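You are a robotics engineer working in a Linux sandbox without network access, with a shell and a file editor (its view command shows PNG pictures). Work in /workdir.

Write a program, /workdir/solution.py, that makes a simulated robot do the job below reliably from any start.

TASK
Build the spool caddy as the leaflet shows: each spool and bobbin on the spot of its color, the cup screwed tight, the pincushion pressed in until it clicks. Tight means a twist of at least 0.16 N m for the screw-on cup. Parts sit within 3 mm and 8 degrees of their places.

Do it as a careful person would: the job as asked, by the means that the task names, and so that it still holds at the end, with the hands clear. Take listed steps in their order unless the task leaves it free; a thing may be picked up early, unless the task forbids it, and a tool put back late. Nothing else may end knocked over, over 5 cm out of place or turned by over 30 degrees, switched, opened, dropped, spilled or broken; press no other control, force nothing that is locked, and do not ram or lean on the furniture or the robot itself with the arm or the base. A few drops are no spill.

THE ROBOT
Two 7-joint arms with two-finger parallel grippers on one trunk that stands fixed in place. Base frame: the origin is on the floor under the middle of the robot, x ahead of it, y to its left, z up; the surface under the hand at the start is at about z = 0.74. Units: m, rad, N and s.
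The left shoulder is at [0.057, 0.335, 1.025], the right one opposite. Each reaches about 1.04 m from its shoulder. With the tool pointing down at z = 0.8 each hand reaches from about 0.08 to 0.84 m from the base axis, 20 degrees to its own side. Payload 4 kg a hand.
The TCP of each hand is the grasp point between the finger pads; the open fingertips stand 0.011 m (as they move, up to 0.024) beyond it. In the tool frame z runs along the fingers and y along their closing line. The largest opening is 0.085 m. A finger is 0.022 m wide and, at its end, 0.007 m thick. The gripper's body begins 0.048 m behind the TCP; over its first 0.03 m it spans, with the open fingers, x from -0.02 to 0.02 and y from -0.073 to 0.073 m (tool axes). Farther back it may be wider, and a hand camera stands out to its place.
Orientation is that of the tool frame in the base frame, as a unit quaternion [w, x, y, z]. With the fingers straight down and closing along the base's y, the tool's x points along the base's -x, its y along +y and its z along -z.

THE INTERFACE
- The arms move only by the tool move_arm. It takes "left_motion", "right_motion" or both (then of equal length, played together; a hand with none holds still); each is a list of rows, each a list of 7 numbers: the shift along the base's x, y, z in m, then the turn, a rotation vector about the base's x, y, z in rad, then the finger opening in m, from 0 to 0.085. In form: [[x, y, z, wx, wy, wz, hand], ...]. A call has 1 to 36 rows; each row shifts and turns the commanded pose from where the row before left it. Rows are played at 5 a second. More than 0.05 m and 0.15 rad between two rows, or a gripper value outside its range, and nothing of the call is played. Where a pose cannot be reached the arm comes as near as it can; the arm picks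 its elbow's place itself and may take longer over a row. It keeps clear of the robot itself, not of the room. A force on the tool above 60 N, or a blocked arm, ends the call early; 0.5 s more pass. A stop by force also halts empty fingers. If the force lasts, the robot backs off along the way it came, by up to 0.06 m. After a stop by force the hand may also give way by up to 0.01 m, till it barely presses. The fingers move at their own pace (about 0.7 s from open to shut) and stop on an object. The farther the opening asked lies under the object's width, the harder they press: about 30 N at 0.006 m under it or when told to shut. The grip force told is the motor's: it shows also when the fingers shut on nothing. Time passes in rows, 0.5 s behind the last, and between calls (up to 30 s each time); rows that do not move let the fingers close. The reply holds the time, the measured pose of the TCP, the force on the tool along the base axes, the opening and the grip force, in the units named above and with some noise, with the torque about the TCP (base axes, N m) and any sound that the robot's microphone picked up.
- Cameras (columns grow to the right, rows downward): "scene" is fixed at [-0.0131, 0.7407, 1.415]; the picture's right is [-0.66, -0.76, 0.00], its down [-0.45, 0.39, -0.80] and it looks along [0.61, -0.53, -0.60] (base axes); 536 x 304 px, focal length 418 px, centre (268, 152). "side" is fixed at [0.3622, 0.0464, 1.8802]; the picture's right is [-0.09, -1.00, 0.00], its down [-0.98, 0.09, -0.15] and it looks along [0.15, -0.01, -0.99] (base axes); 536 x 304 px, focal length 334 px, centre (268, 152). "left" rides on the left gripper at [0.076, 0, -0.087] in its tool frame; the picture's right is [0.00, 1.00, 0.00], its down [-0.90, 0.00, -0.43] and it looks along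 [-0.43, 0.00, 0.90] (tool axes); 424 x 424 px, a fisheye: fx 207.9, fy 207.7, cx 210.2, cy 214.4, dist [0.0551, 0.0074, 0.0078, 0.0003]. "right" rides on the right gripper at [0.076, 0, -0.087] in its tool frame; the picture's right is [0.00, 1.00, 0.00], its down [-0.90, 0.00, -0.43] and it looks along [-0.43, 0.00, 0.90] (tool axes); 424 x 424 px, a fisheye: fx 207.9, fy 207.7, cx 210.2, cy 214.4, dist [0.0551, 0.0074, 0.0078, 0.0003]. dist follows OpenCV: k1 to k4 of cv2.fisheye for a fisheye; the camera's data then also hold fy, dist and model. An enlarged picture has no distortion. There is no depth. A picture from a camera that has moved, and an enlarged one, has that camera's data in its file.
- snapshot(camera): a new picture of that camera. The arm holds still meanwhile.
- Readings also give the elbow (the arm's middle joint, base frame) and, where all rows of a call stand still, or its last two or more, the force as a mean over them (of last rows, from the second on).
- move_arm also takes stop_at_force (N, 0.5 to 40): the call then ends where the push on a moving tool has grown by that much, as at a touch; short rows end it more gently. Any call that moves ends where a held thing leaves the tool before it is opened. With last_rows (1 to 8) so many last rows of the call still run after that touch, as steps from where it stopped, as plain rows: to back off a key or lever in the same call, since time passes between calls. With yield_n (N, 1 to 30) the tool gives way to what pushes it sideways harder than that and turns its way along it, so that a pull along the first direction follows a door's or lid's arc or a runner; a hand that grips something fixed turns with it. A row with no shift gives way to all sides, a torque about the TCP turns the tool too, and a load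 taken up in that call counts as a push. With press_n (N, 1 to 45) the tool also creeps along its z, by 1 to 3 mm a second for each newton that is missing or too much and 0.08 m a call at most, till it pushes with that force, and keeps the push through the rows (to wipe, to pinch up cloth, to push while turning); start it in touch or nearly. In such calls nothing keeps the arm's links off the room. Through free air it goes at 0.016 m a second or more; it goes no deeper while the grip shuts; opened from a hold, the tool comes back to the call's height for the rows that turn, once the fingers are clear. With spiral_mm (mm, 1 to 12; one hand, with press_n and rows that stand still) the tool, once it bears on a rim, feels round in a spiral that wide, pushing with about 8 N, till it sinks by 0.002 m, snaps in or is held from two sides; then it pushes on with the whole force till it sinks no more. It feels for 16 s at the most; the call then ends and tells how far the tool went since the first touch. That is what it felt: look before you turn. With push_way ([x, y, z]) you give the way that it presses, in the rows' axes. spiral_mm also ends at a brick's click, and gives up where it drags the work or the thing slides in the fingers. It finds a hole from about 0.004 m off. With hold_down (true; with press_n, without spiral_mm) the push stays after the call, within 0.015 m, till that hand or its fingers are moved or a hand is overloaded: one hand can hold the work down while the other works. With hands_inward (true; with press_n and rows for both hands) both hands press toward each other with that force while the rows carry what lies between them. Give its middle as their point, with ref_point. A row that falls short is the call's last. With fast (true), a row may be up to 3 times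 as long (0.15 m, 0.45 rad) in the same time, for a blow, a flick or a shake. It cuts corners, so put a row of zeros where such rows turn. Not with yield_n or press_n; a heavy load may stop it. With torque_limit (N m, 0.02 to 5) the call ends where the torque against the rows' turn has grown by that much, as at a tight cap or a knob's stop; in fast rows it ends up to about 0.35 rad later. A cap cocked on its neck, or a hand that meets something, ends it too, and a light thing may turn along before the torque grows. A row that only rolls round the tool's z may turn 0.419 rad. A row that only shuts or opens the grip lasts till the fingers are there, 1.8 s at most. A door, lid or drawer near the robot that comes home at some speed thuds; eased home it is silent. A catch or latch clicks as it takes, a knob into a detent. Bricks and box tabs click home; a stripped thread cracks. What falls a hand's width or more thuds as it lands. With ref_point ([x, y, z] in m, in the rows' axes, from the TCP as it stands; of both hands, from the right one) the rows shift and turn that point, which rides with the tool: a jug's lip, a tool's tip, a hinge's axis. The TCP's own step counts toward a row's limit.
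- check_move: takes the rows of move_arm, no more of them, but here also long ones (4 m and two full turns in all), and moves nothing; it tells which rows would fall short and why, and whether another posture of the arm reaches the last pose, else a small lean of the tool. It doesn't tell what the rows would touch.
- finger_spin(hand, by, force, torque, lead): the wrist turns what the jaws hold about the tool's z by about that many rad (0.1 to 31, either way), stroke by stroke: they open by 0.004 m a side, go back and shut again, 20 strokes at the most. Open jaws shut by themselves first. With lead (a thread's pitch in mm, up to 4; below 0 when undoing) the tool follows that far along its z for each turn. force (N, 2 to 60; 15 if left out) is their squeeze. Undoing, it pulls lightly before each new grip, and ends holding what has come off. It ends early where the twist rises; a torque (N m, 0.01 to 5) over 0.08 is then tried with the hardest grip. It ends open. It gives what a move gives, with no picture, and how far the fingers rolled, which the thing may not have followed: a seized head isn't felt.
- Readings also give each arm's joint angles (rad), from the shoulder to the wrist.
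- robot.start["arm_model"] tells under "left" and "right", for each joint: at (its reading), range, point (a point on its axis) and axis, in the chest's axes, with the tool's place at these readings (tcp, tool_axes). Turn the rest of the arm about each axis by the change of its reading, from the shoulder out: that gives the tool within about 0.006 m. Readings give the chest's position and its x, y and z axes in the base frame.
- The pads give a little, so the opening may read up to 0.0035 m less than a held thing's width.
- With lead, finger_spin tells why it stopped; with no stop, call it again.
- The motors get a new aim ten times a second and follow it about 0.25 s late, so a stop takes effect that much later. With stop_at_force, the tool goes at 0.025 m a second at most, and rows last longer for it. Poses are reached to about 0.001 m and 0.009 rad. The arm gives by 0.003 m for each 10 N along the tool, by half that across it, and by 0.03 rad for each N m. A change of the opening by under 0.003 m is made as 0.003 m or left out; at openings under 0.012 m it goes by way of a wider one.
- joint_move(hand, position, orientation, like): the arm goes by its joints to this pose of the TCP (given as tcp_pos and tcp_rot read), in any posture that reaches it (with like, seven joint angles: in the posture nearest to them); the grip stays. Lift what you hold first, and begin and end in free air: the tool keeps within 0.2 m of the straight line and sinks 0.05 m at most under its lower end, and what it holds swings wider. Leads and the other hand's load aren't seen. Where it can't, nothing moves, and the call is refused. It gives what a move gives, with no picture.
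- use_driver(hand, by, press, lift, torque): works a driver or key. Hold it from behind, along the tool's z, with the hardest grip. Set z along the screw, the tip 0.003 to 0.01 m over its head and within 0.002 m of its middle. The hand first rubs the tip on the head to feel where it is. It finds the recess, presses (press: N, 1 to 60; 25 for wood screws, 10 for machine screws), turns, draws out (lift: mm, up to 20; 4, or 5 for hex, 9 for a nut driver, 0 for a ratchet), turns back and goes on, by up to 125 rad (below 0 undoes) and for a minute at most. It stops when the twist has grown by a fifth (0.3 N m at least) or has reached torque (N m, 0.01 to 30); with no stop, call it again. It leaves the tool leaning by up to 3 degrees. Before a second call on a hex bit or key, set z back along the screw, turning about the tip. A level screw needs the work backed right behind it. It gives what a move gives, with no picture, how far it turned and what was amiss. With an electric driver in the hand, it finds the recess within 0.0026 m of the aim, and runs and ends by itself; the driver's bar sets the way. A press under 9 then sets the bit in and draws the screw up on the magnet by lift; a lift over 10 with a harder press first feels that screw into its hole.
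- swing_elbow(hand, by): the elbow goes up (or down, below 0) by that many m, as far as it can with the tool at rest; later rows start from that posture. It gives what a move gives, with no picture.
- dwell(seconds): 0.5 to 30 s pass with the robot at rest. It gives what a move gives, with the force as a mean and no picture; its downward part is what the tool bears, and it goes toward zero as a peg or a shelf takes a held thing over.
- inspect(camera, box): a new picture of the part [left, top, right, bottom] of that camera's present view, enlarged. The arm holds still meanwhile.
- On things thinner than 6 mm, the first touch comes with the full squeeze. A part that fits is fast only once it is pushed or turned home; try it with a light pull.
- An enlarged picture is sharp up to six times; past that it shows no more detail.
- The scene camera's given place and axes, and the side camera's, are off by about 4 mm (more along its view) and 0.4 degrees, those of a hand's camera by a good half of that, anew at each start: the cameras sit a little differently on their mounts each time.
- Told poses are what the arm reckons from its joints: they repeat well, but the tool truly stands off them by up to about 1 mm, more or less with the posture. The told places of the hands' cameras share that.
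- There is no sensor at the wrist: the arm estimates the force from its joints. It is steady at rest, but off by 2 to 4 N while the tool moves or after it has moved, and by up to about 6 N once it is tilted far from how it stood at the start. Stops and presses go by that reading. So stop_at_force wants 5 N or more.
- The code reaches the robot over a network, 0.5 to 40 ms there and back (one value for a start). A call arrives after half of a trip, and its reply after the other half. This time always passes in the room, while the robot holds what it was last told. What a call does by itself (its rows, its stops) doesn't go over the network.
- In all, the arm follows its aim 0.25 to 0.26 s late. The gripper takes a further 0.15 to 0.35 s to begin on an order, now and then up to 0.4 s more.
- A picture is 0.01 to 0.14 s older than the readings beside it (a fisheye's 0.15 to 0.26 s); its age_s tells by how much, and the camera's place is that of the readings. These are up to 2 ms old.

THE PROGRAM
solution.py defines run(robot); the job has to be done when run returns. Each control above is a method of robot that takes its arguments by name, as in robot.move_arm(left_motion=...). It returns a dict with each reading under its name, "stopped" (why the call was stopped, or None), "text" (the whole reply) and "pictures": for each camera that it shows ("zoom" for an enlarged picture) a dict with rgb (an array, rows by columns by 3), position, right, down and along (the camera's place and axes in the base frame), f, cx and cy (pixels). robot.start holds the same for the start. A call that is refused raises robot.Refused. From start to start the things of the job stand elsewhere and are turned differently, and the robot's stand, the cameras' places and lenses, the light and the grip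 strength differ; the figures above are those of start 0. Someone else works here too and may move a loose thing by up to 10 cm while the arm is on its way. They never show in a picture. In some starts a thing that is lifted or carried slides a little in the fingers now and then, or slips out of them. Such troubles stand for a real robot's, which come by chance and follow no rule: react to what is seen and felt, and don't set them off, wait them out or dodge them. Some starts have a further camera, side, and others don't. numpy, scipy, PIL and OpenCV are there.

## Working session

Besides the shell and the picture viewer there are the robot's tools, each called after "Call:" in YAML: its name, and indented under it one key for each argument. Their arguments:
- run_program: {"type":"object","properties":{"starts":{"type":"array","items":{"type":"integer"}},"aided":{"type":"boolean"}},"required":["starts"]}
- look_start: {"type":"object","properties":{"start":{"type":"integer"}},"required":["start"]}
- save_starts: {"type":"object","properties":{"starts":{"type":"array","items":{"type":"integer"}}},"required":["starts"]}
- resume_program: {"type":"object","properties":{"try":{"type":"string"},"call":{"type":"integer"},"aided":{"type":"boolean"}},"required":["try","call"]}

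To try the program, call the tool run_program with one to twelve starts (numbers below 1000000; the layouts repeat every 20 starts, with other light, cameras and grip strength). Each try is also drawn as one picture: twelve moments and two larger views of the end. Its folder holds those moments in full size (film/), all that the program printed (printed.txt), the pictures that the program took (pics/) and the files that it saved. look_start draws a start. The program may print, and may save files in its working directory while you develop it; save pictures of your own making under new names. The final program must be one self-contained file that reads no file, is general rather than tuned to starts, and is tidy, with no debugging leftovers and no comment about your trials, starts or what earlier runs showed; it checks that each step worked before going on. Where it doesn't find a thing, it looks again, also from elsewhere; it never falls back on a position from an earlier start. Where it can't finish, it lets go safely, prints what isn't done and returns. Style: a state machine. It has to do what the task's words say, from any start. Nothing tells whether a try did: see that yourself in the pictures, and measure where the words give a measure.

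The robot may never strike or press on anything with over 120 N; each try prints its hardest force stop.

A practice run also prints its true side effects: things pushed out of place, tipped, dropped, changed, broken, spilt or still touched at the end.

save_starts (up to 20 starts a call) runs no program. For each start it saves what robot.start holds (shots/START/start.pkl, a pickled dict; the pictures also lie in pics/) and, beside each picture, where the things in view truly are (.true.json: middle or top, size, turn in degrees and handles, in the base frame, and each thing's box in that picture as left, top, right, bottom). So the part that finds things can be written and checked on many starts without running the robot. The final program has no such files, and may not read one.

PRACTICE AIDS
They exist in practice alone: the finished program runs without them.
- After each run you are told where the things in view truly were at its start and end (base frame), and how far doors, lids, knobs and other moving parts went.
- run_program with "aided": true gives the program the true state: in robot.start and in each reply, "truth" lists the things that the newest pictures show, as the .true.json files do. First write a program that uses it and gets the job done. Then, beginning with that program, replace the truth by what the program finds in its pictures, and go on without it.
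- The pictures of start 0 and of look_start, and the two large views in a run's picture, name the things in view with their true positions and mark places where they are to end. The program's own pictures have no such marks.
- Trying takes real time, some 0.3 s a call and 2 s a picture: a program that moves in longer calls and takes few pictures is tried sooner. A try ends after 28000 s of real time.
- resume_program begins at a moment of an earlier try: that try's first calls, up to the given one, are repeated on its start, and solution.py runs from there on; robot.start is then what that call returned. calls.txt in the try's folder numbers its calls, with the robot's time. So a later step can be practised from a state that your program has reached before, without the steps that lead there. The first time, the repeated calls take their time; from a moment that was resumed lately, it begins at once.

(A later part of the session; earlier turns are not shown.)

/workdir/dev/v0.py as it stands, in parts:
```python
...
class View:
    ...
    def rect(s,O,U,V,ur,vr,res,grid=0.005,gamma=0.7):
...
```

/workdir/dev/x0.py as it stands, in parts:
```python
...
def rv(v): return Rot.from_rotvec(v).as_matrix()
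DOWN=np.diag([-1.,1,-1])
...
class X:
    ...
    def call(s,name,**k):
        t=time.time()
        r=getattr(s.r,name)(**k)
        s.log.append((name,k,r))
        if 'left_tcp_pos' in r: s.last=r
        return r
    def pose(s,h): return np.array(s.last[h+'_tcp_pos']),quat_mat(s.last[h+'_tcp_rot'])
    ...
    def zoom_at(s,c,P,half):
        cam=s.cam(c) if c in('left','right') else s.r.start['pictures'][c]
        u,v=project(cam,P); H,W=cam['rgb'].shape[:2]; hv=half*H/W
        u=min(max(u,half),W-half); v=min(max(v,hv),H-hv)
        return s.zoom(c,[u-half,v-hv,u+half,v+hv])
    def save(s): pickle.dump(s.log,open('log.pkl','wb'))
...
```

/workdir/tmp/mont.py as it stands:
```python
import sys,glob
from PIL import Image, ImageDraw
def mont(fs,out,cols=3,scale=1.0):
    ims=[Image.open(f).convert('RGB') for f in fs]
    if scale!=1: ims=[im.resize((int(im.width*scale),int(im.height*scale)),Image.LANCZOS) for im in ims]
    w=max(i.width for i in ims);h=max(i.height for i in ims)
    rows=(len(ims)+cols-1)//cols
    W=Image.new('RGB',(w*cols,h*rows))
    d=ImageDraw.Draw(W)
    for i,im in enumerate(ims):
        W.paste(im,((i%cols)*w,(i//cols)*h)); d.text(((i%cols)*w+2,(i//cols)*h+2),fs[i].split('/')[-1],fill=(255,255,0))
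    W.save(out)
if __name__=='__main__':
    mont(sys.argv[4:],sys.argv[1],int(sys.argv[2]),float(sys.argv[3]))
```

View /workdir/tmp/a.png

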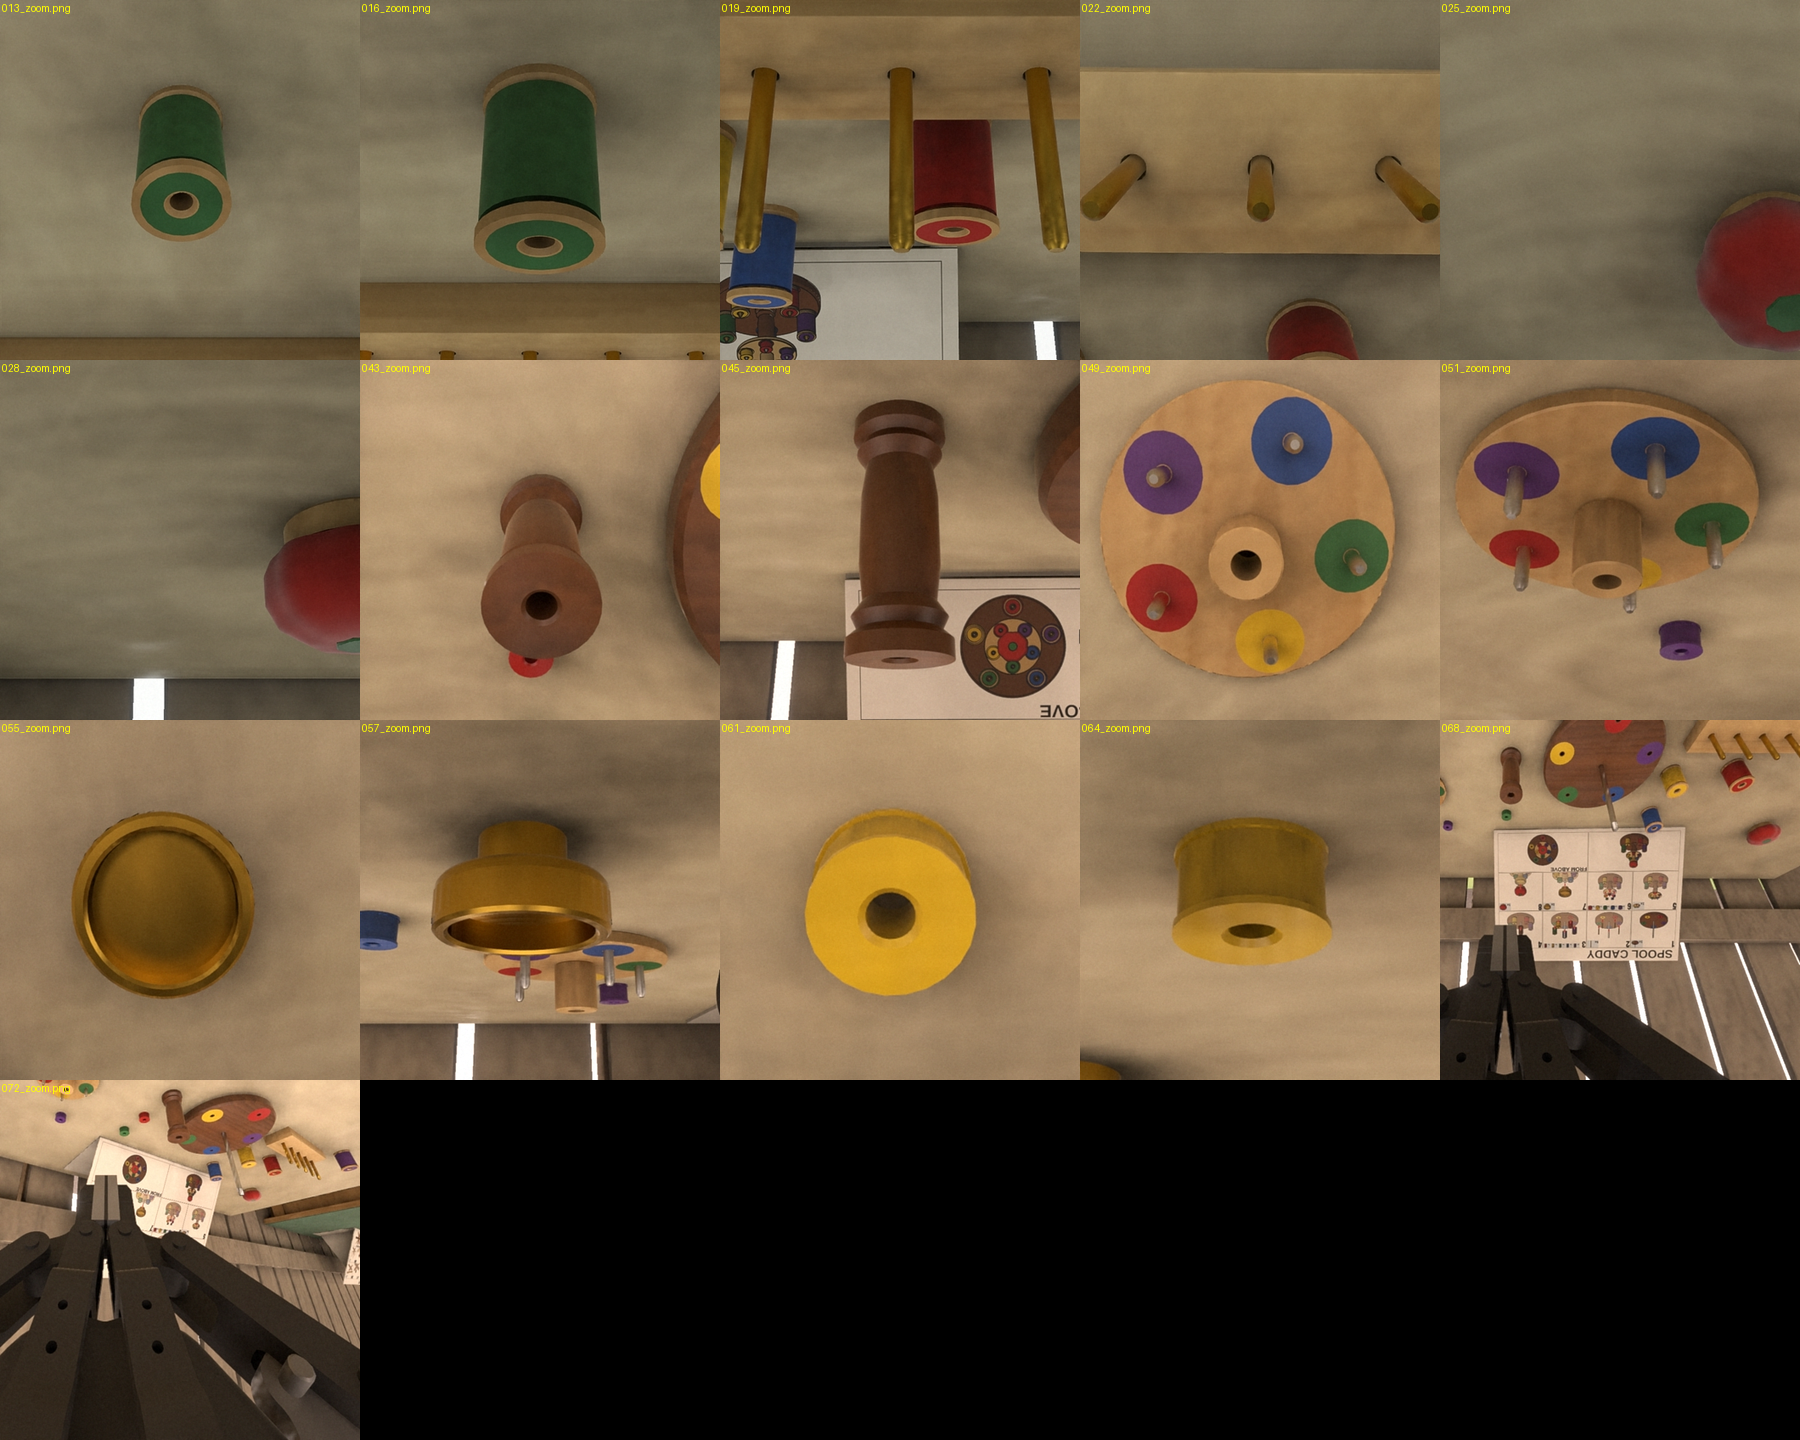

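```bash
cd /workdir; grep '^go left' runs/006_start0/printed.txt | sed -n '12,14p' | cut -c1-200; cat > tmp/a.py <<'EOF'
import pickle,sys,numpy as np,cv2
sys.path.insert(0,'dev')
from v0 import *
L=pickle.load(open('runs/006_start0/log.pkl','rb')); M=pickle.load(open('tmp/M.pkl','rb'))
def views(t): return [View(r['pictures']['zoom'],M[k['camera']]) for n,k,r in L if n=='inspect' and k.get('tag')==t]
def hit(v,u,w,z):
    c=v.pic; d=v.R@[(u-c['cx'])/c['f'],(w-c['cy'])/c['f'],1]; return v.p+d*(z-v.p[2])/d[2]
def tri(vs,uvs):
    A=np.zeros((3,3));b=np.zeros(3)
    for v,(u,w) in zip(vs,uvs):
        d=hit(v,u,w,0)-v.p; d/=np.linalg.norm(d); Q=np.eye(3)-np.outer(d,d); A+=Q;b+=Q@v.p
    return np.linalg.solve(A,b)
k=1/0.85
def px(x,y): return ((x%360)*k,(y%360)*k)
print('cushion top',hit(views('cushion')[0],*px(1786,313),0.79), [v.p for v in views('cushion')])
T={'spool':[(181,202),(540,244)],'column':[(541,605),(899,660)],'deck':[(1246,565),(1607,581)],'cup':[(163,907),(521,932)],'bobbin':[(890,915),(1252,933)],'pin':[(901,249),(1261,211)]}
rows=[]
for t,uv in T.items():
    vs=views(t); P=tri(vs,[px(*a) for a in uv]); print(t,np.round(P,4))
    top,side=(vs[1],vs[0]) if t=='pin' else vs
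    d=side.p-P; d[2]=0; d/=np.linalg.norm(d)
    h={'spool':.025,'column':.045,'deck':.055,'cup':.032,'bobbin':.015,'pin':.012}[t]
    a=top.rect(P,[1,0,0],[0,1,0],(-h,h),(-h,h),h/200-1e-9,0.005 if h>.02 else 0.002)[:400,:400]
    b=side.rect(P,np.cross(d,[0,0,1]),[0,0,-1],(-h,h),(-h*0.2 if t!='column' else -0.002,h*2),h/200-1e-9,0.005 if h>.02 else 0.002)[:400,:400]
    rows.append(np.hstack([a,b]))
cv2.imwrite('tmp/a.png',np.vstack([np.hstack(rows[i:i+2]) for i in (0,2,4)])[...,::-1])
EOF
python3 tmp/a.py
```

```text
go left t=30.5 err [ 0.1  0.7 -0.6] rot [-0.0039 -0.     -0.0022] F [0.6, 1.7, -1.1] T [-0.25, -0.17, 0.11] op 0.0853 g 0.1 q [-0.463, 1.363, -1.422, 0.661, 1.342, 1.546, 2.951] stopped None pics []
go left t=32.7 err [ 0.4 -0.3  0.4] rot [ 0.0019 -0.0017  0.0006] F [-0.9, 1.1, -1.6] T [0.16, -0.25, -0.05] op 0.0853 g 0.2 q [-0.859, 1.368, -1.323, 1.567, 1.876, 0.855, 2.236] stopped None pics []
go left t=34.0 err [ 0.4 -0.7  0.1] rot [0. 0. 0.] F [-1.2, 1.5, -1.3] T [-0.18, -0.48, -0.08] op 0.0853 g 0.0 q [-0.869, 1.225, -1.438, 1.513, 1.653, 0.953, 2.377] stopped None pics []
cushion top [0.80303314 0.50518545 0.79      ] [array([0.67521565, 0.46043898, 0.92039004]), array([0.63551133, 0.45923063, 0.82475605])]
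spool [0.4582 0.3138 0.7833]
column [ 0.6525 -0.0434  0.8247]
deck [ 0.7118 -0.2111  0.7695]
cup [ 0.567  -0.2363  0.7676]
bobbin [ 0.4608 -0.1934  0.7509]
pin [0.6053 0.3099 0.809 ]
```

View /workdir/tmp/a.png

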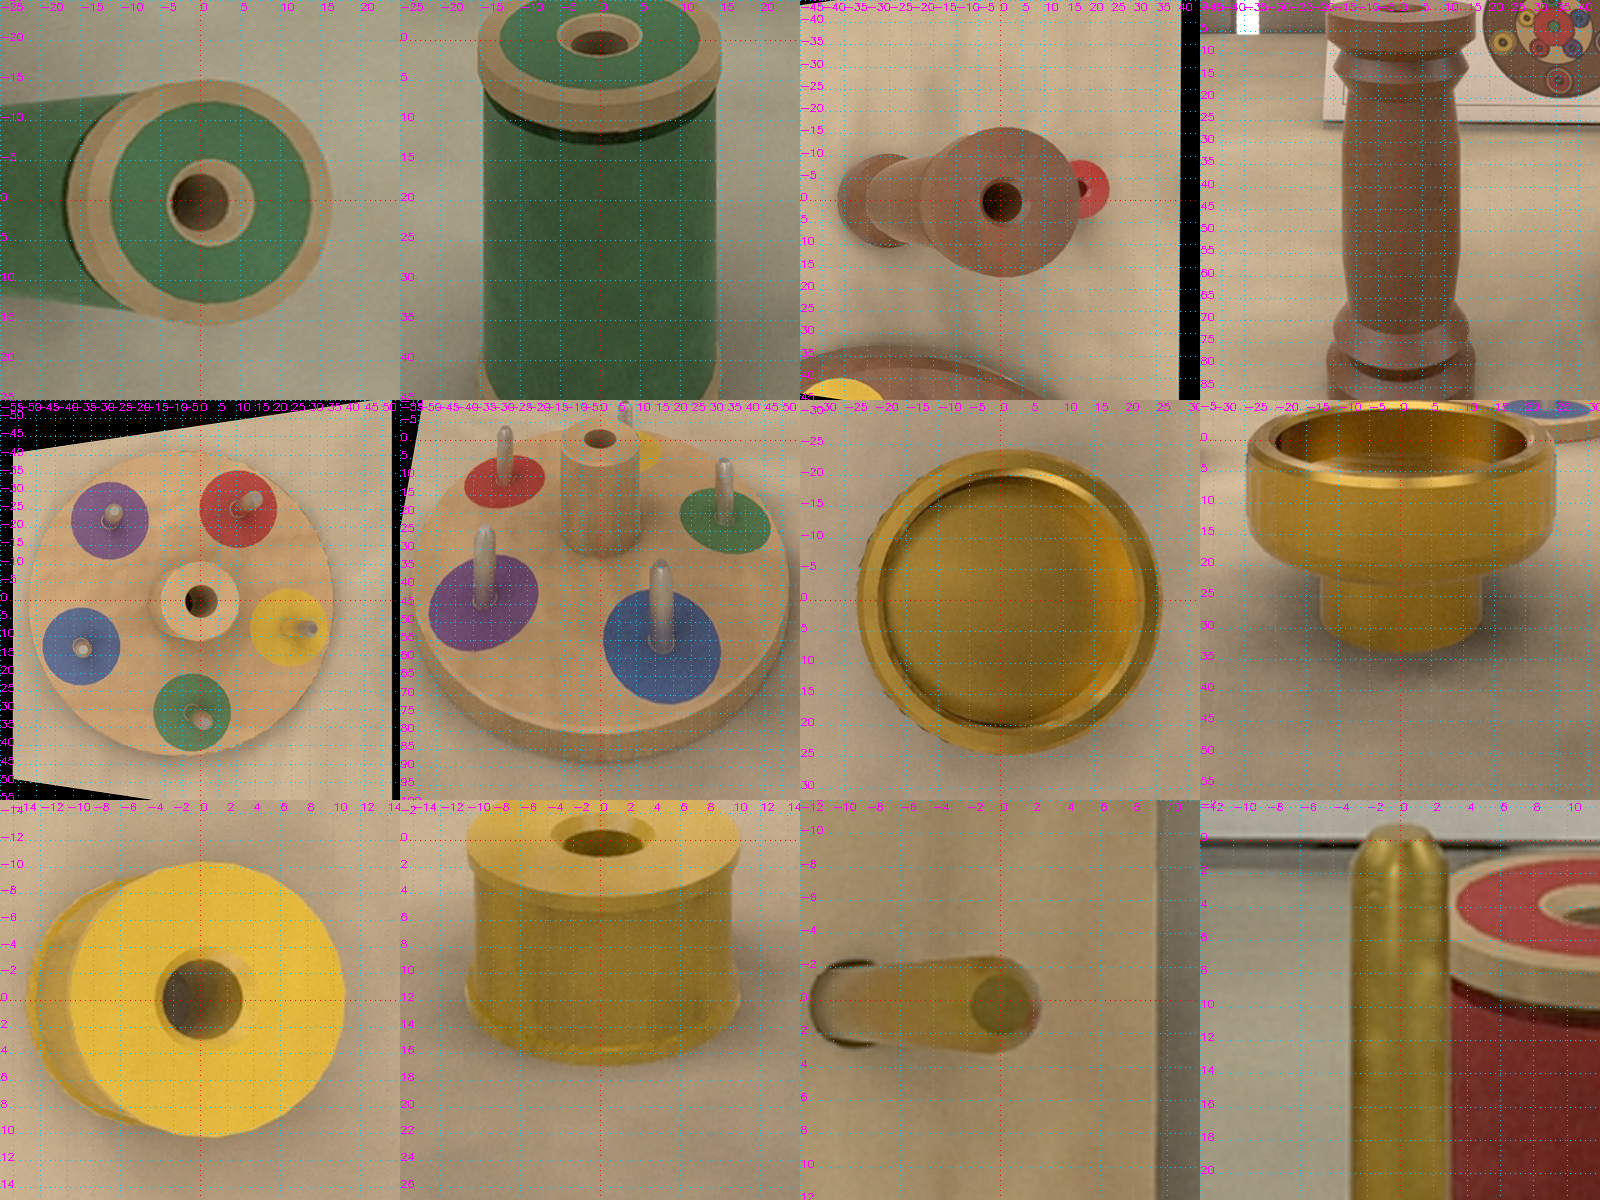

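```bash
cd /workdir; cat > dev/k0.py <<'EOF'
import numpy as np
from scipy.spatial.transform import Rotation as Rot
class Kin:
    def __init__(s,start,h):
        m=start['arm_model'][h]; c=np.array(start['chest position']); A=np.array(start['chest axes']).T
        s.q0=np.array(m['at']); s.lim=np.array(m['range'])
        s.pt=c+np.array(m['point'])@A.T; s.ax=np.array(m['axis'])@A.T; s.ax/=np.linalg.norm(s.ax,axis=1,keepdims=True)
        s.tcp=c+A@m['tcp']; s.R=A@np.array(m['tool_axes']).T
    def fk(s,q):
        R=np.eye(3);t=np.zeros(3);P=[];W=[]
        Rs=Rot.from_rotvec(s.ax*(q-s.q0)[:,None]).as_matrix()
        for i in range(7):
            P.append(R@s.pt[i]+t);W.append(R@s.ax[i])
            t=t+R@(s.pt[i]-Rs[i]@s.pt[i]);R=R@Rs[i]
        p=R@s.tcp+t;P=np.array(P);W=np.array(W)
        return p,R@s.R,np.vstack([np.cross(W,p-P).T,W.T]),P
EOF
cat > tmp/a.py <<'EOF'
import pickle,sys,numpy as np
sys.path.insert(0,'dev')
from k0 import *
from x0 import quat_mat,rv
np.set_printoptions(precision=2,suppress=True,linewidth=200)
for run in ('005','006'):
  L=pickle.load(open(f'runs/{run}_start0/log.pkl','rb'))
  K={h:Kin(L[0][2],h) for h in('left','right')}
  last=L[0][2]
  for n,k,r in L[1:]:
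    if n=='move_arm':
        h='left' if 'left_motion' in k else 'right'
        q=np.array(last[h+'_joint angles']); q1=np.array(r[h+'_joint angles'])
        if np.abs(q-q1).max()>0.1:
            p,R,J,_=K[h].fk(q); qs=q.copy()
            for row in k[h+'_motion']:
                for _ in range(2):
                    p=p+np.array(row[:3])/2;R=rv(np.array(row[3:6])/2)@R
                    for it in range(3):
                        a,b,J,_=K[h].fk(q); e=np.r_[p-a,Rot.from_matrix(R@b.T).as_rotvec()]
                        q=q+J.T@np.linalg.solve(J@J.T+1e-5*np.eye(6),e)
            a,b,J,_=K[h].fk(q1); nv=np.linalg.svd(J)[2][-1]; nv*=np.sign(nv[2])
            print(h[0],len(k[h+'_motion']),q1,'null err %.3f'%((q1-q)@nv),'toward start %.2f'%((K[h].q0-q1)@nv),'toward 0 %.2f'%(-q1@nv),'fk',np.round((a-r[h+'_tcp_pos'])*1e3,1))
    if 'left_tcp_pos' in r: last=r
EOF
python3 tmp/a.py
```

```text
l 7 [-0.1   0.59 -0.81  1.77  0.5   1.    2.24] null err -0.002 toward start 0.02 toward 0 0.15 fk [ 0.3  1.1 -0.2]
r 13 [-0.33  1.13 -2.08  1.52  1.1   2.05  3.06] null err -1.756 toward start 1.38 toward 0 1.86 fk [ 0.5 -0.3 -0.5]
r 12 [-0.41  1.64 -2.7   1.81  1.27  2.05  3.06] null err -0.561 toward start 1.67 toward 0 2.40 fk [-0.3  0.6  0.5]
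l 15 [ 0.16  0.49 -0.39  1.77  0.23  0.93  0.92] null err -0.004 toward start -0.05 toward 0 0.02 fk [ 0.2 -0.1 -0.1]
l 15 [ 0.09  0.85 -0.74  1.06  0.53  1.41  2.42] null err -0.000 toward start 0.02 toward 0 0.44 fk [-0.3 -0.1 -0. ]
l 13 [ 0.28  0.9  -0.43  0.85  0.34  1.44  1.24] null err 0.013 toward start -0.06 toward 0 0.32 fk [ 0.4  0.4 -0.6]
l 13 [ 0.3   0.92 -0.17  0.79  0.13  1.44  0.12] null err 0.010 toward start -0.11 toward 0 0.17 fk [ 0.2 -0.8 -0.2]
l 15 [ 0.38  0.84  0.17  0.94 -0.13  1.37 -1.29] null err 0.008 toward start -0.09 toward 0 0.00 fk [ 0.5 -0.   0.2]
l 12 [ 0.38  0.6  -0.04  1.38  0.14  0.94 -0.45] null err 0.005 toward start 0.11 toward 0 0.14 fk [ 0.7  0.5 -0.6]
l 15 [ 0.18  0.85 -0.48  1.01  0.36  1.36  1.04] null err -0.033 toward start 0.10 toward 0 0.41 fk [0.5 0.3 0.3]
l 14 [ 0.1   0.71 -0.68  1.45  0.8   0.97  2.03] null err 0.018 toward start 0.04 toward 0 0.55 fk [ 0.4  0.5 -0.5]
l 11 [ 0.12  0.69 -0.64  1.45  0.78  0.95  2.03] null err 0.003 toward start -0.01 toward 0 0.47 fk [ 0.5 -0.2  0.5]
l 12 [ 0.27  0.91 -0.47  0.85  0.36  1.45  1.23] null err 0.012 toward start -0.00 toward 0 0.38 fk [-0.1 -0.2 -0.2]
l 13 [ 0.29  0.92 -0.2   0.79  0.15  1.44  0.1 ] null err 0.013 toward start -0.06 toward 0 0.23 fk [ 0.1 -1.  -0.3]
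l 22 [ 0.07  0.85 -0.77  1.06  0.56  1.42  2.4 ] null err -0.011 toward start 0.07 toward 0 0.51 fk [ 0.2  0.3 -0.3]
l 7 [-0.51  0.56 -0.89  1.65  0.47  1.16  2.65] null err 0.006 toward start 0.06 toward 0 0.25 fk [-0.2 -0.2 -0. ]
l 7 [-0.53  0.55 -0.79  2.12  0.61  0.71  2.46] null err -0.004 toward start 0.07 toward 0 0.00 fk [ 0.2 -0.3 -0.5]
l 8 [-0.77  1.21 -1.5   2.52  1.9   1.34  1.29] null err -2.666 toward start 0.13 toward 0 2.25 fk [ 0.3 -0.  -0.4]
l 4 [-0.92  1.   -1.77  2.39  1.54  1.27  1.54] null err 0.003 toward start 0.57 toward 0 1.96 fk [ 0.1 -0.3 -0.3]
l 7 [-0.75  1.27 -1.45  2.22  2.08  1.26  1.51] null err -0.016 toward start 0.23 toward 0 2.73 fk [-0.   0.2 -0.2]
l 8 [-0.46  1.28 -1.47  1.2   1.27  1.58  2.42] null err -0.028 toward start 1.26 toward 0 2.36 fk [0.2 0.2 0.2]
l 4 [-0.42  1.15 -1.53  1.04  1.19  1.74  2.49] null err -0.003 toward start 1.27 toward 0 2.24 fk [ 0.2  0.3 -0.6]
l 9 [-0.46  1.36 -1.42  0.66  1.34  1.55  2.95] null err 0.038 toward start 1.22 toward 0 2.30 fk [ 0.2 -0.3 -0.5]
l 7 [-0.86  1.37 -1.32  1.57  1.88  0.85  2.24] null err 0.048 toward start 0.71 toward 0 2.97 fk [ 0.  -0.1 -0.4]
l 4 [-0.87  1.23 -1.44  1.51  1.65  0.95  2.38] null err -0.005 toward start 0.94 toward 0 2.69 fk [-0.  -0.4 -0.2]
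l 10 [-0.92  0.87 -1.7   1.7   0.85  1.58  2.3 ] null err 0.000 toward start 1.03 toward 0 1.22 fk [0.2 0.  0.2]
r 10 [ 0.34  0.81 -0.63  1.16  0.61  1.03  2.63] null err -0.009 toward start 0.08 toward 0 0.14 fk [-0.  -0.   0.4]
r 16 [ 0.55  1.01 -0.3   0.59  0.26  1.56  1.23] null err 0.001 toward start 0.01 toward 0 0.17 fk [0.4 0.1 0.7]
r 13 [ 0.61  0.93 -0.09  0.76  0.07  1.45 -0.03] null err 0.005 toward start 0.04 toward 0 0.01 fk [ 0.5 -0.3 -0.8]
r 21 [ 0.46  0.96 -0.54  0.73  0.43  1.53  2.33] null err 0.003 toward start 0.09 toward 0 0.27 fk [0.7 0.1 0.4]
r 7 [ 0.28  1.07 -0.53  0.76  0.46  1.4   2.51] null err 0.005 toward start 0.10 toward 0 0.27 fk [-0.6  0.2 -0.9]
r 8 [0.85 0.74 0.26 1.84 1.29 0.24 1.22] null err -0.045 toward start -0.13 toward 0 -0.21 fk [ 0.3  0.1 -0.5]
r 4 [ 0.64  0.55 -0.05  1.75  0.98  0.51  1.67] null err -0.014 toward start -0.24 toward 0 -0.24 fk [0.5 0.2 0.4]
r 10 [ 0.06  1.24 -0.59  0.5   0.56  1.49  2.81] null err -0.175 toward start 0.23 toward 0 0.58 fk [-0.  -0.2 -0.9]
r 7 [ 0.16  0.75 -0.14  1.75  1.15  0.24  1.83] null err -0.142 toward start 0.32 toward 0 -0.07 fk [ 0.4 -1.2 -0.1]
r 4 [-0.04  0.62 -0.46  1.66  0.9   0.53  2.16] null err -0.006 toward start 0.22 toward 0 0.11 fk [ 0.1 -0.6 -0.2]
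r 7 [-0.15  0.94 -0.65  1.33  0.59  1.07  2.56] null err -0.004 toward start 0.26 toward 0 0.23 fk [-0.1  0.2  0.6]
r 9 [ 1.    0.97  0.99  2.38  0.61 -0.75  1.95] null err -0.021 toward start -2.27 toward 0 -0.33 fk [0.7 0.2 0.4]
r 4 [ 1.06  0.56  1.01  2.33  0.88 -0.36  1.89] null err -0.017 toward start -2.16 toward 0 -0.27 fk [-0.1 -0.8 -0.2]
r 9 [-0.09  0.81 -0.63  1.81  0.68  0.75  2.24] null err 0.028 toward start 0.29 toward 0 0.04 fk [ 0.1 -0.4 -0.5]
r 8 [ 1.22  0.94  0.96  2.52  0.58 -0.68  1.86] null err -0.090 toward start -2.18 toward 0 -0.34 fk [ 0.5 -0.1  0.3]
r 4 [ 1.32  0.47  1.01  2.45  0.8  -0.19  1.84] null err -0.013 toward start -1.66 toward 0 0.11 fk [0.2 1.1 0.4]
r 11 [1.33 0.18 0.57 1.74 0.54 0.81 2.06] null err -0.068 toward start -1.58 toward 0 -1.47 fk [0.4 0.8 0.7]
r 10 [-0.99  0.59 -1.38  1.95  0.69  0.56  3.06] null err -2.584 toward start 0.16 toward 0 -0.43 fk [ 0.1 -0.  -0.3]
```

```bash
cd /workdir; cat > dev/x1.py <<'EOF'
LOG=open('log.txt','w')
def say(*a): print(*a,file=LOG,flush=True)
def pose_R(cam,tilt=0):
    # cam: heading of the camera's side; tilt>0: fingers lean toward the camera's side
    return rv([0,0,cam+math.pi])@rv([0,tilt,0])@DOWN
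class Y(X):
    def __init__(s,robot):
        super().__init__(robot); s.cmd={h:s.pose(h) for h in('left','right')}
        s.open={h:(0.0 if s.last[h+'_grip_force']>10 else min(0.085,s.last[h+'_opening'])) for h in s.cmd}
    def rep(s,h,r,tag=''):
        say(f"{tag} {h} t={r['time']} p {r[h+'_tcp_pos']} F {r[h+'_contact_force']} T {r[h+'_wrist_torque']} op {r[h+'_opening']} g {r[h+'_grip_force']} q {r[h+'_joint angles']} {r['stopped'] or ''}",{k:v for k,v in r.items() if not k.startswith(('left_','right_','chest')) and k not in('text','pictures','time','stopped','truth')})
    def sync(s,h): s.cmd[h]=s.pose(h)
    def go(s,h,p=None,R=None,op=None,step=0.04,hold=0,rstep=0.14,tag='',d=None,**k):
        p0,R0=s.cmd[h]
        p=p0 if p is None else np.array(p,float); R=R0 if R is None else R
        if d is not None: p=p+d
        if op is not None: s.open[h]=op
        w=Rot.from_matrix(R@R0.T).as_rotvec(); d=p-p0
        n=max(1,int(np.ceil(max(np.linalg.norm(d)/step,np.linalg.norm(w)/rstep))))
        rows=[[*(d/n),*(w/n),s.open[h]]]*n+[[0,0,0,0,0,0,s.open[h]]]*hold
        rows=[[float(v) for v in r] for r in rows]
        s.cmd[h]=(p,R)
        while rows:
            r=s.call('move_arm',**{h+'_motion':rows[:36]},**k); rows=rows[36:]
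            if r['stopped'] or 'press_n' in k: s.sync(h); break
        s.rep(h,r,tag); return r
    def look(s,h,P,half=45): return s.zoom_at(h,P,half)
    def truth(s,name):
        for n,k,r in s.log[::-1]:
            if r.get('truth'): say('truth',[(t['name'],t['centre'],t['size'],t['yaw'],t['tilt']) for t in r['truth'] if any(x in t['name'] for x in name)]); return
def tip(w): return -0.0325+math.sqrt(0.057**2-((w/2-0.0052))**2) 
EOF
cat > dev/e4.py <<'EOF'
def run(robot):
    x=Y(robot); L,Rr='left','right'; pi=math.pi
    B=np.array([0.6529,0.0996]); spot=lambda i:B+0.0688*np.array([math.cos(3.150+i*2*pi/5),math.sin(3.150+i*2*pi/5)])
    say([tip(w) for w in (0,0.03,0.06,0.085)])
    # pin
    x.go(L,[0.605,0.238,0.88],pose_R(-pi/2-0.3),op=0.02)
    x.go(L,[0.605,0.238,0.816],step=0.02); x.go(L,op=0.0,hold=3,tag='shut')
    x.go(L,[0.605,0.238,0.85],step=0.01,tag='lift'); x.look(L,[0.605,0.238,0.815])
    x.go(L,[0.605,0.238,0.89])
    x.go(L,[*spot(0),0.89],pose_R(pi)); x.go(L,[*spot(0),0.836],hold=2); x.look(L,[*spot(0),0.79],50)
    x.go(L,[*spot(0),0.80],step=0.004,stop_at_force=10,tag='insert'); x.look(L,[*spot(0),0.79],50); x.truth(['pin'])
    x.go(L,press_n=25,hold=6,tag='press'); x.look(L,[*spot(0),0.79],50); x.truth(['pin','base'])
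    x.go(L,op=0.02,hold=2); x.go(L,[*spot(0),0.89]); x.look(L,[*spot(0),0.79],50); x.truth(['pin'])
    # spool
    x.go(L,[0.6,0.25,0.92]); x.go(L,[0.669,0.328,0.86],pose_R(-pi/2),op=0.05)
    x.go(L,[0.669,0.328,0.784],step=0.02); x.go(L,op=0.0,hold=3,tag='shut')
    x.go(L,[0.669,0.328,0.92],tag='lift'); x.go(L,[*spot(0),0.92],pose_R(pi)); x.go(L,[*spot(0),0.865],hold=2); x.look(L,[*spot(0),0.835],50)
    x.go(L,[*spot(0),0.80],step=0.005,stop_at_force=8,tag='insert'); x.look(L,[*spot(0),0.79],50); x.truth(['spool'])
    x.go(L,op=0.05,hold=2); x.go(L,[*spot(0),0.95]); x.look(L,[*spot(0),0.79],50); x.truth(['spool'])
    # column
    x.go(L,[0.62,-0.04,0.93],pose_R(-pi/2-0.6),op=0.055); x.go(L,[0.6525,-0.0434,0.88]);  x.go(L,[0.6525,-0.0434,0.833],step=0.02); x.go(L,op=0.0,hold=3,tag='shut')
    x.go(L,[0.63,-0.03,0.93],tag='lift'); x.go(L,[0.60,0.03,0.99]); x.look(Rr,[0.60,0.03,0.93],35)
    x.go(L,[*B,0.99]); x.go(L,[*B,0.986],hold=2); x.look(L,[*B,0.935],60)
    x.go(L,[*B,0.85],step=0.005,stop_at_force=8,tag='insert'); x.look(L,[*B,0.85],60); x.truth(['col'])
    x.go(L,op=0.055,hold=2); x.go(L,[*B,0.95]); x.look(L,[*B,0.85],60); x.truth(['col','base'])
    x.go(L,[0.5,0.3,1.0])
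    # deck
    D=np.array([0.7118,-0.2111])
    x.go(Rr,[0.6,-0.2,0.95],pose_R(pi/2)); x.go(Rr,[*D,0.85],pose_R(0.3,0.25),op=0.036); 
    x.go(Rr,[*D,0.779],step=0.02); x.go(Rr,op=0.0,hold=3,tag='shut'); x.go(Rr,[*D,0.94]); x.look(Rr,[*D,0.915],100)
    x.go(Rr,[*B,0.94],pose_R(0.6,0.25));  x.go(Rr,[*B,0.932],hold=2); x.look(L,[*B,0.9],35); x.look(Rr,[*B,0.92],35)
    x.go(Rr,[*B,0.88],step=0.005,stop_at_force=8,tag='insert'); x.look(L,[*B,0.88],35); x.truth(['deck'])
    x.go(Rr,op=0.036,hold=2); x.go(Rr,[*B,0.95]); x.look(Rr,[*B,0.86],70); x.truth(['deck','base'])
    # cup by way of the table
    C=np.array([0.567,-0.2363]); Q=np.array([0.50,0.0])
    x.go(Rr,[*C,0.95],pose_R(0.3),op=0.07); x.go(Rr,[*C,0.773],step=0.02); x.go(Rr,op=0.0,hold=3,tag='shut'); x.go(Rr,[*C,0.85]); x.look(Rr,[*C,0.835],70); x.truth(['cup'])
    x.go(Rr,[*Q,0.85]); x.go(Rr,[*Q,0.7735],step=0.02); x.go(Rr,op=0.07,hold=2); x.go(Rr,[*Q,0.95]); x.go(Rr,[0.5,-0.25,0.95])
    x.go(L,[*Q,0.95],pose_R(-0.6),op=0.07); x.go(L,[*Q,0.82],hold=2); x.look(L,[*Q,0.755],70); x.truth(['cup']); x.go(L,[*Q,0.773],step=0.02); x.go(L,op=0.0,hold=3,tag='shut'); x.go(L,[*Q,0.94])
    x.go(L,[*B,0.94]); x.go(L,[*B,0.926],hold=2); x.look(L,[*B,0.9],70); x.look(Rr,[*B,0.9],35)
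    x.go(L,[*B,0.90],step=0.003,stop_at_force=6,tag='insert'); x.look(Rr,[*B,0.9],35); x.truth(['cup'])
    for i in range(3):
        r=x.call('finger_spin',hand=L,by=20,force=20,torque=0.25,lead=1.25); x.sync(L); x.rep(L,r,'spin'); x.look(Rr,[*B,0.9],35); x.truth(['cup','base','deck'])
    x.save()
EOF
cat dev/x0.py dev/x1.py dev/e4.py > solution.py
```

```text
(no output)
```

Call:
run_program:
  starts: [0]
  aided: true

```text
start 0: the program ran to its end; ended at 312 s after 88 calls; force stops 0; side effects: none; picture: runs/007_start0/film.png
truly, at the start (base frame, m): caddy base middle [0.653, 0.1, 0.815], turned -90.0 degrees; spool pin middle [0.605, 0.382, 0.778], turned -90.0 degrees; quilting spool middle [0.669, 0.328, 0.762], turned 28.0 degrees; plastic bobbin middle [0.719, -0.047, 0.746], turned 178.0 degrees; spool pin middle [0.605, 0.346, 0.778], turned -90.0 degrees; quilting spool middle [0.68, 0.231, 0.762], turned 114.0 degrees; plastic bobbin middle [0.461, -0.193, 0.746], turned -154.0 degrees; spool pin middle [0.605, 0.31, 0.778], turned -90.0 degrees; quilting spool middle [0.46, 0.314, 0.762], turned -101.0 degrees; plastic bobbin middle [0.776, -0.05, 0.746], turned -43.0 degrees; spool pin middle [0.605, 0.274, 0.778], turned -90.0 degrees; quilting spool middle [0.771, 0.243, 0.762], turned -37.0 degrees; plastic bobbin middle [0.646, -0.3, 0.746], turned 106.0 degrees; spool pin middle [0.605, 0.238, 0.778], turned -90.0 degrees; quilting spool middle [0.557, 0.448, 0.762], turned -149.0 degrees; plastic bobbin middle [0.808, -0.177, 0.746], turned 178.0 degrees
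truly, at the end (base frame, m): caddy base middle [0.653, 0.1, 0.815], turned -90.0 degrees; spool pin middle [0.603, 0.382, 0.778], turned -90.0 degrees; quilting spool middle [0.428, 0.143, 0.756], turned -122.0 degrees; plastic bobbin middle [0.719, -0.047, 0.746], turned 178.0 degrees; spool pin middle [0.604, 0.346, 0.778], turned -89.0 degrees; quilting spool middle [0.68, 0.231, 0.762], turned 114.0 degrees; plastic bobbin middle [0.461, -0.193, 0.746], turned -154.0 degrees; spool pin middle [0.604, 0.31, 0.778], turned -89.0 degrees; quilting spool middle [0.46, 0.314, 0.762], turned -101.0 degrees; plastic bobbin middle [0.776, -0.05, 0.746], turned -43.0 degrees; spool pin middle [0.604, 0.274, 0.778], turned -89.0 degrees; quilting spool middle [0.771, 0.243, 0.762], turned -37.0 degrees; plastic bobbin middle [0.646, -0.3, 0.746], turned 106.0 degrees; spool pin middle [0.584, 0.099, 0.78], turned -165.0 degrees; quilting spool middle [0.557, 0.448, 0.762], turned -149.0 degrees; plastic bobbin middle [0.808, -0.177, 0.746], turned 178.0 degrees
```

```bash
cd /workdir; grep -vE '^ (left|right)' runs/007_start0/log.txt | cut -c1-420;  python3 tmp/mont.py tmp/a.png 6 0.7 $(ls runs/007_start0/pics/*zoom.png)
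```

```text
[0.024262311439898217, 0.02365122438558219, 0.018822119987389453, 0.010601160077195138]
shut left t=5.6 p [0.6052, 0.2371, 0.8163] F [-0.6, 2.4, 0.1] T [-0.47, -0.18, 0.0] op 0.0061 g 28.1 q [-0.066, 0.857, -0.428, 1.401, 0.389, 0.97, 1.417]  {"left joints allow a turn about the tool's z of": [2.094, -5.411]}
lift left t=6.9 p [0.6047, 0.2377, 0.8502] F [1.0, 0.8, -0.5] T [-0.08, 0.04, 0.06] op 0.0061 g 28.1 q [-0.075, 0.81, -0.447, 1.374, 0.37, 1.044, 1.433]  {"left joints allow a turn about the tool's z of": [2.094, -5.411]}
insert left t=13.8 p [0.584, 0.0982, 0.8181] F [-0.2, 2.0, 1.9] T [-0.42, -0.17, 0.2] op 0.0054 g 28.1 q [0.072, 0.963, -0.7, 1.309, 0.635, 1.094, 2.297] stopped in row 7 (left hand): the force on the tool changed by as much as was asked; the commanded pose now lies on the row's line, as far along as the tool got {"left joints allow a turn about the tool's z of": [0.873, -6.283], 'stopped in row 7 (left hand)': "the 
truth [('spool pin', [0.605, 0.382, 0.778], [0.006, 0.006, 0.064], -90.0, 0), ('spool pin', [0.605, 0.346, 0.778], [0.006, 0.006, 0.064], -90.0, 0), ('spool pin', [0.605, 0.31, 0.778], [0.006, 0.006, 0.064], -90.0, 0), ('spool pin', [0.605, 0.274, 0.778], [0.006, 0.006, 0.064], -90.0, 0), ('spool pin', [0.584, 0.099, 0.78], [0.006, 0.006, 0.064], -163.0, 1)]
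press left t=15.8 p [0.5874, 0.0984, 0.8056] F [0.0, 4.4, 15.6] T [-0.11, 0.09, 0.3] op 0.0054 g 28.2 q [0.075, 0.979, -0.688, 1.318, 0.651, 1.065, 2.286]  {"left joints allow a turn about the tool's z of": [1.047, -6.283]}
truth [('caddy base', [0.653, 0.1, 0.815], [0.18, 0.18, 0.149], -90.0, 0), ('spool pin', [0.605, 0.382, 0.778], [0.006, 0.006, 0.064], -90.0, 0), ('spool pin', [0.605, 0.346, 0.778], [0.006, 0.006, 0.064], -90.0, 0), ('spool pin', [0.605, 0.31, 0.778], [0.006, 0.006, 0.064], -90.0, 0), ('spool pin', [0.605, 0.274, 0.778], [0.006, 0.006, 0.064], -90.0, 0), ('spool pin', [0.586, 0.099, 0.78], [0.006, 0.006, 0.064], -16
truth [('spool pin', [0.605, 0.382, 0.778], [0.006, 0.006, 0.064], -90.0, 0), ('spool pin', [0.605, 0.346, 0.778], [0.006, 0.006, 0.064], -90.0, 0), ('spool pin', [0.605, 0.31, 0.778], [0.006, 0.006, 0.064], -90.0, 0), ('spool pin', [0.605, 0.274, 0.778], [0.006, 0.006, 0.064], -90.0, 0), ('spool pin', [0.586, 0.099, 0.78], [0.006, 0.006, 0.064], -165.0, 5)]
shut left t=28.3 p [0.666, 0.3278, 0.7742] F [1.1, 2.2, 0.2] T [-0.33, 0.12, 0.21] op 0.0309 g 29.5 q [-0.162, 1.007, -0.342, 1.189, 0.335, 1.004, 1.363]  {"left joints allow a turn about the tool's z of": [2.094, -5.236]}
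lift left t=29.8 p [0.6661, 0.3278, 0.9103] F [0.8, 1.1, 0.0] T [-0.13, 0.06, -0.07] op 0.0309 g 29.4 q [-0.168, 0.85, -0.379, 1.047, 0.286, 1.293, 1.405]  {"left joints allow a turn about the tool's z of": [1.92, -5.061]}
insert left t=35.6 p [0.5818, 0.0988, 0.846] F [-0.2, 1.8, 1.0] T [-0.21, -0.08, 0.06] op 0.0309 g 29.5 q [0.075, 0.92, -0.696, 1.288, 0.59, 1.147, 2.325] stopped in row 4 (left hand): the force on the tool changed by as much as was asked; the commanded pose now lies on the row's line, as far along as the tool got {"left joints allow a turn about the tool's z of": [0.873, -6.283], 'stopped in row 4 (left hand)': "the
truth [('spool pin', [0.603, 0.382, 0.778], [0.006, 0.006, 0.064], -90.0, 0), ('quilting spool', [0.582, 0.099, 0.834], [0.031, 0.031, 0.044], -61.0, 0), ('spool pin', [0.604, 0.346, 0.778], [0.006, 0.006, 0.064], -89.0, 0), ('quilting spool', [0.68, 0.231, 0.762], [0.031, 0.031, 0.044], 114.0, 0), ('spool pin', [0.604, 0.31, 0.778], [0.006, 0.006, 0.064], -89.0, 0), ('quilting spool', [0.46, 0.314, 0.762], [0.031, 0
truth [('spool pin', [0.603, 0.382, 0.778], [0.006, 0.006, 0.064], -90.0, 0), ('quilting spool', [0.428, 0.143, 0.756], [0.031, 0.031, 0.044], -122.0, 90), ('spool pin', [0.604, 0.346, 0.778], [0.006, 0.006, 0.064], -89.0, 0), ('quilting spool', [0.68, 0.231, 0.762], [0.031, 0.031, 0.044], 114.0, 0), ('spool pin', [0.604, 0.31, 0.778], [0.006, 0.006, 0.064], -89.0, 0), ('quilting spool', [0.46, 0.314, 0.762], [0.031,
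shut left t=46.5 p [0.651, -0.0443, 0.8328] F [1.6, 0.9, 2.9] T [0.04, 0.16, 0.24] op 0.0337 g 29.9 q [0.466, 1.21, -0.452, 0.525, 0.424, 1.454, 1.484]  {"left joints allow a turn about the tool's z of": [1.571, -4.712]}
lift left t=47.6 p [0.6286, -0.0301, 0.9287] F [0.7, 1.8, -0.9] T [-0.23, -0.13, 0.19] op 0.0337 g 29.9 q [0.454, 1.056, -0.463, 0.557, 0.398, 1.576, 1.48]  {"left joints allow a turn about the tool's z of": [1.571, -4.712]}
insert left t=57.6 p [0.6525, 0.0983, 0.8543] F [0.6, 1.4, 0.9] T [-0.48, 0.04, 0.35] op 0.0333 g 30.2 q [0.18, 0.997, -0.492, 0.967, 0.429, 1.264, 1.573] stopped in row 28 (left hand): the force on the tool changed by as much as was asked; the commanded pose now lies on the row's line, as far along as the tool got {"left joints allow a turn about the tool's z of": [1.745, -5.236], 'stopped in row 28 (left hand)': "t
truth []
truth [('caddy base', [0.653, 0.1, 0.815], [0.18, 0.18, 0.149], -90.0, 0)]
shut right t=72.9 p [0.7122, -0.2105, 0.7794] F [-1.8, -0.3, 2.3] T [0.0, -0.31, -0.3] op 0.0221 g 30.0 q [0.195, 0.939, 0.063, 1.297, -0.134, 0.663, 0.232]  {"right joints allow a turn about the tool's z of": [3.84, -3.491]}
insert right t=80.8 p [0.6532, 0.1001, 0.8864] F [1.4, -0.6, 1.4] T [0.31, 0.14, -0.31] op 0.0221 g 29.8 q [0.649, 0.977, 0.059, 0.831, -0.047, 1.079, -0.007] stopped in row 11 (right hand): the force on the tool changed by as much as was asked; the commanded pose now lies on the row's line, as far along as the tool got {"right joints allow a turn about the tool's z of": [3.316, -3.316], 'stopped in row 11 (right han
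truth []
truth [('caddy base', [0.653, 0.1, 0.815], [0.18, 0.18, 0.149], -90.0, 0)]
shut right t=89.7 p [0.5673, -0.2364, 0.7725] F [0.0, 1.2, 0.3] T [-0.29, -0.15, -0.18] op 0.049 g 29.3 q [0.237, 0.815, 0.098, 1.587, -0.108, 0.756, 0.215]  {"right joints allow a turn about the tool's z of": [4.014, -3.665]}
truth []
truth []
shut left t=108.3 p [0.4994, 0.0008, 0.7721] F [1.2, 1.9, 1.1] T [-0.13, 0.02, 0.14] op 0.049 g 30.2 q [0.543, 0.878, -0.176, 1.456, 0.187, 0.826, -0.18]  {"left joints allow a turn about the tool's z of": [3.84, -3.665]}
insert left t=114.7 p [0.6521, 0.1002, 0.9186] F [1.6, 1.9, 0.9] T [-0.22, -0.09, 0.28] op 0.049 g 30.4 q [0.302, 0.902, -0.182, 0.869, 0.147, 1.384, 0.161] stopped in row 4 (left hand): the force on the tool changed by as much as was asked; the commanded pose now lies on the row's line, as far along as the tool got {"left joints allow a turn about the tool's z of": [3.142, -3.491], 'stopped in row 4 (left hand)': "t
truth []
spin left t=179.9 p [0.6531, 0.0993, 0.9181] F [-0.1, -0.3, -0.3] T [-0.08, -0.11, 0.23] op 0.0721 g 0.0 q [0.155, 0.969, -0.63, 0.859, 0.52, 1.438, 2.773]  {'fingers rolled': 15.359, 'strokes': 6}
truth [('caddy base', [0.653, 0.1, 0.815], [0.18, 0.18, 0.149], -90.0, 0)]
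spin left t=242.0 p [0.6527, 0.1002, 0.9166] F [0.5, 1.2, 0.4] T [-0.04, -0.29, 0.1] op 0.0731 g 0.1 q [0.155, 0.965, -0.62, 0.866, 0.513, 1.431, 2.787]  {'fingers rolled': 12.566, 'strokes': 5}
truth [('caddy base', [0.653, 0.1, 0.815], [0.18, 0.18, 0.149], -90.0, 0)]
spin left t=312.1 p [0.6533, 0.0997, 0.9151] F [0.2, 1.9, 1.0] T [-0.21, 0.03, 0.18] op 0.0724 g 0.0 q [0.222, 0.922, -0.4, 0.885, 0.326, 1.375, 1.754] the twist at the wrist rose to the torque asked for {'fingers rolled': 11.903, 'strokes': 6}
truth [('caddy base', [0.653, 0.1, 0.815], [0.18, 0.18, 0.149], -90.0, 0)]
```

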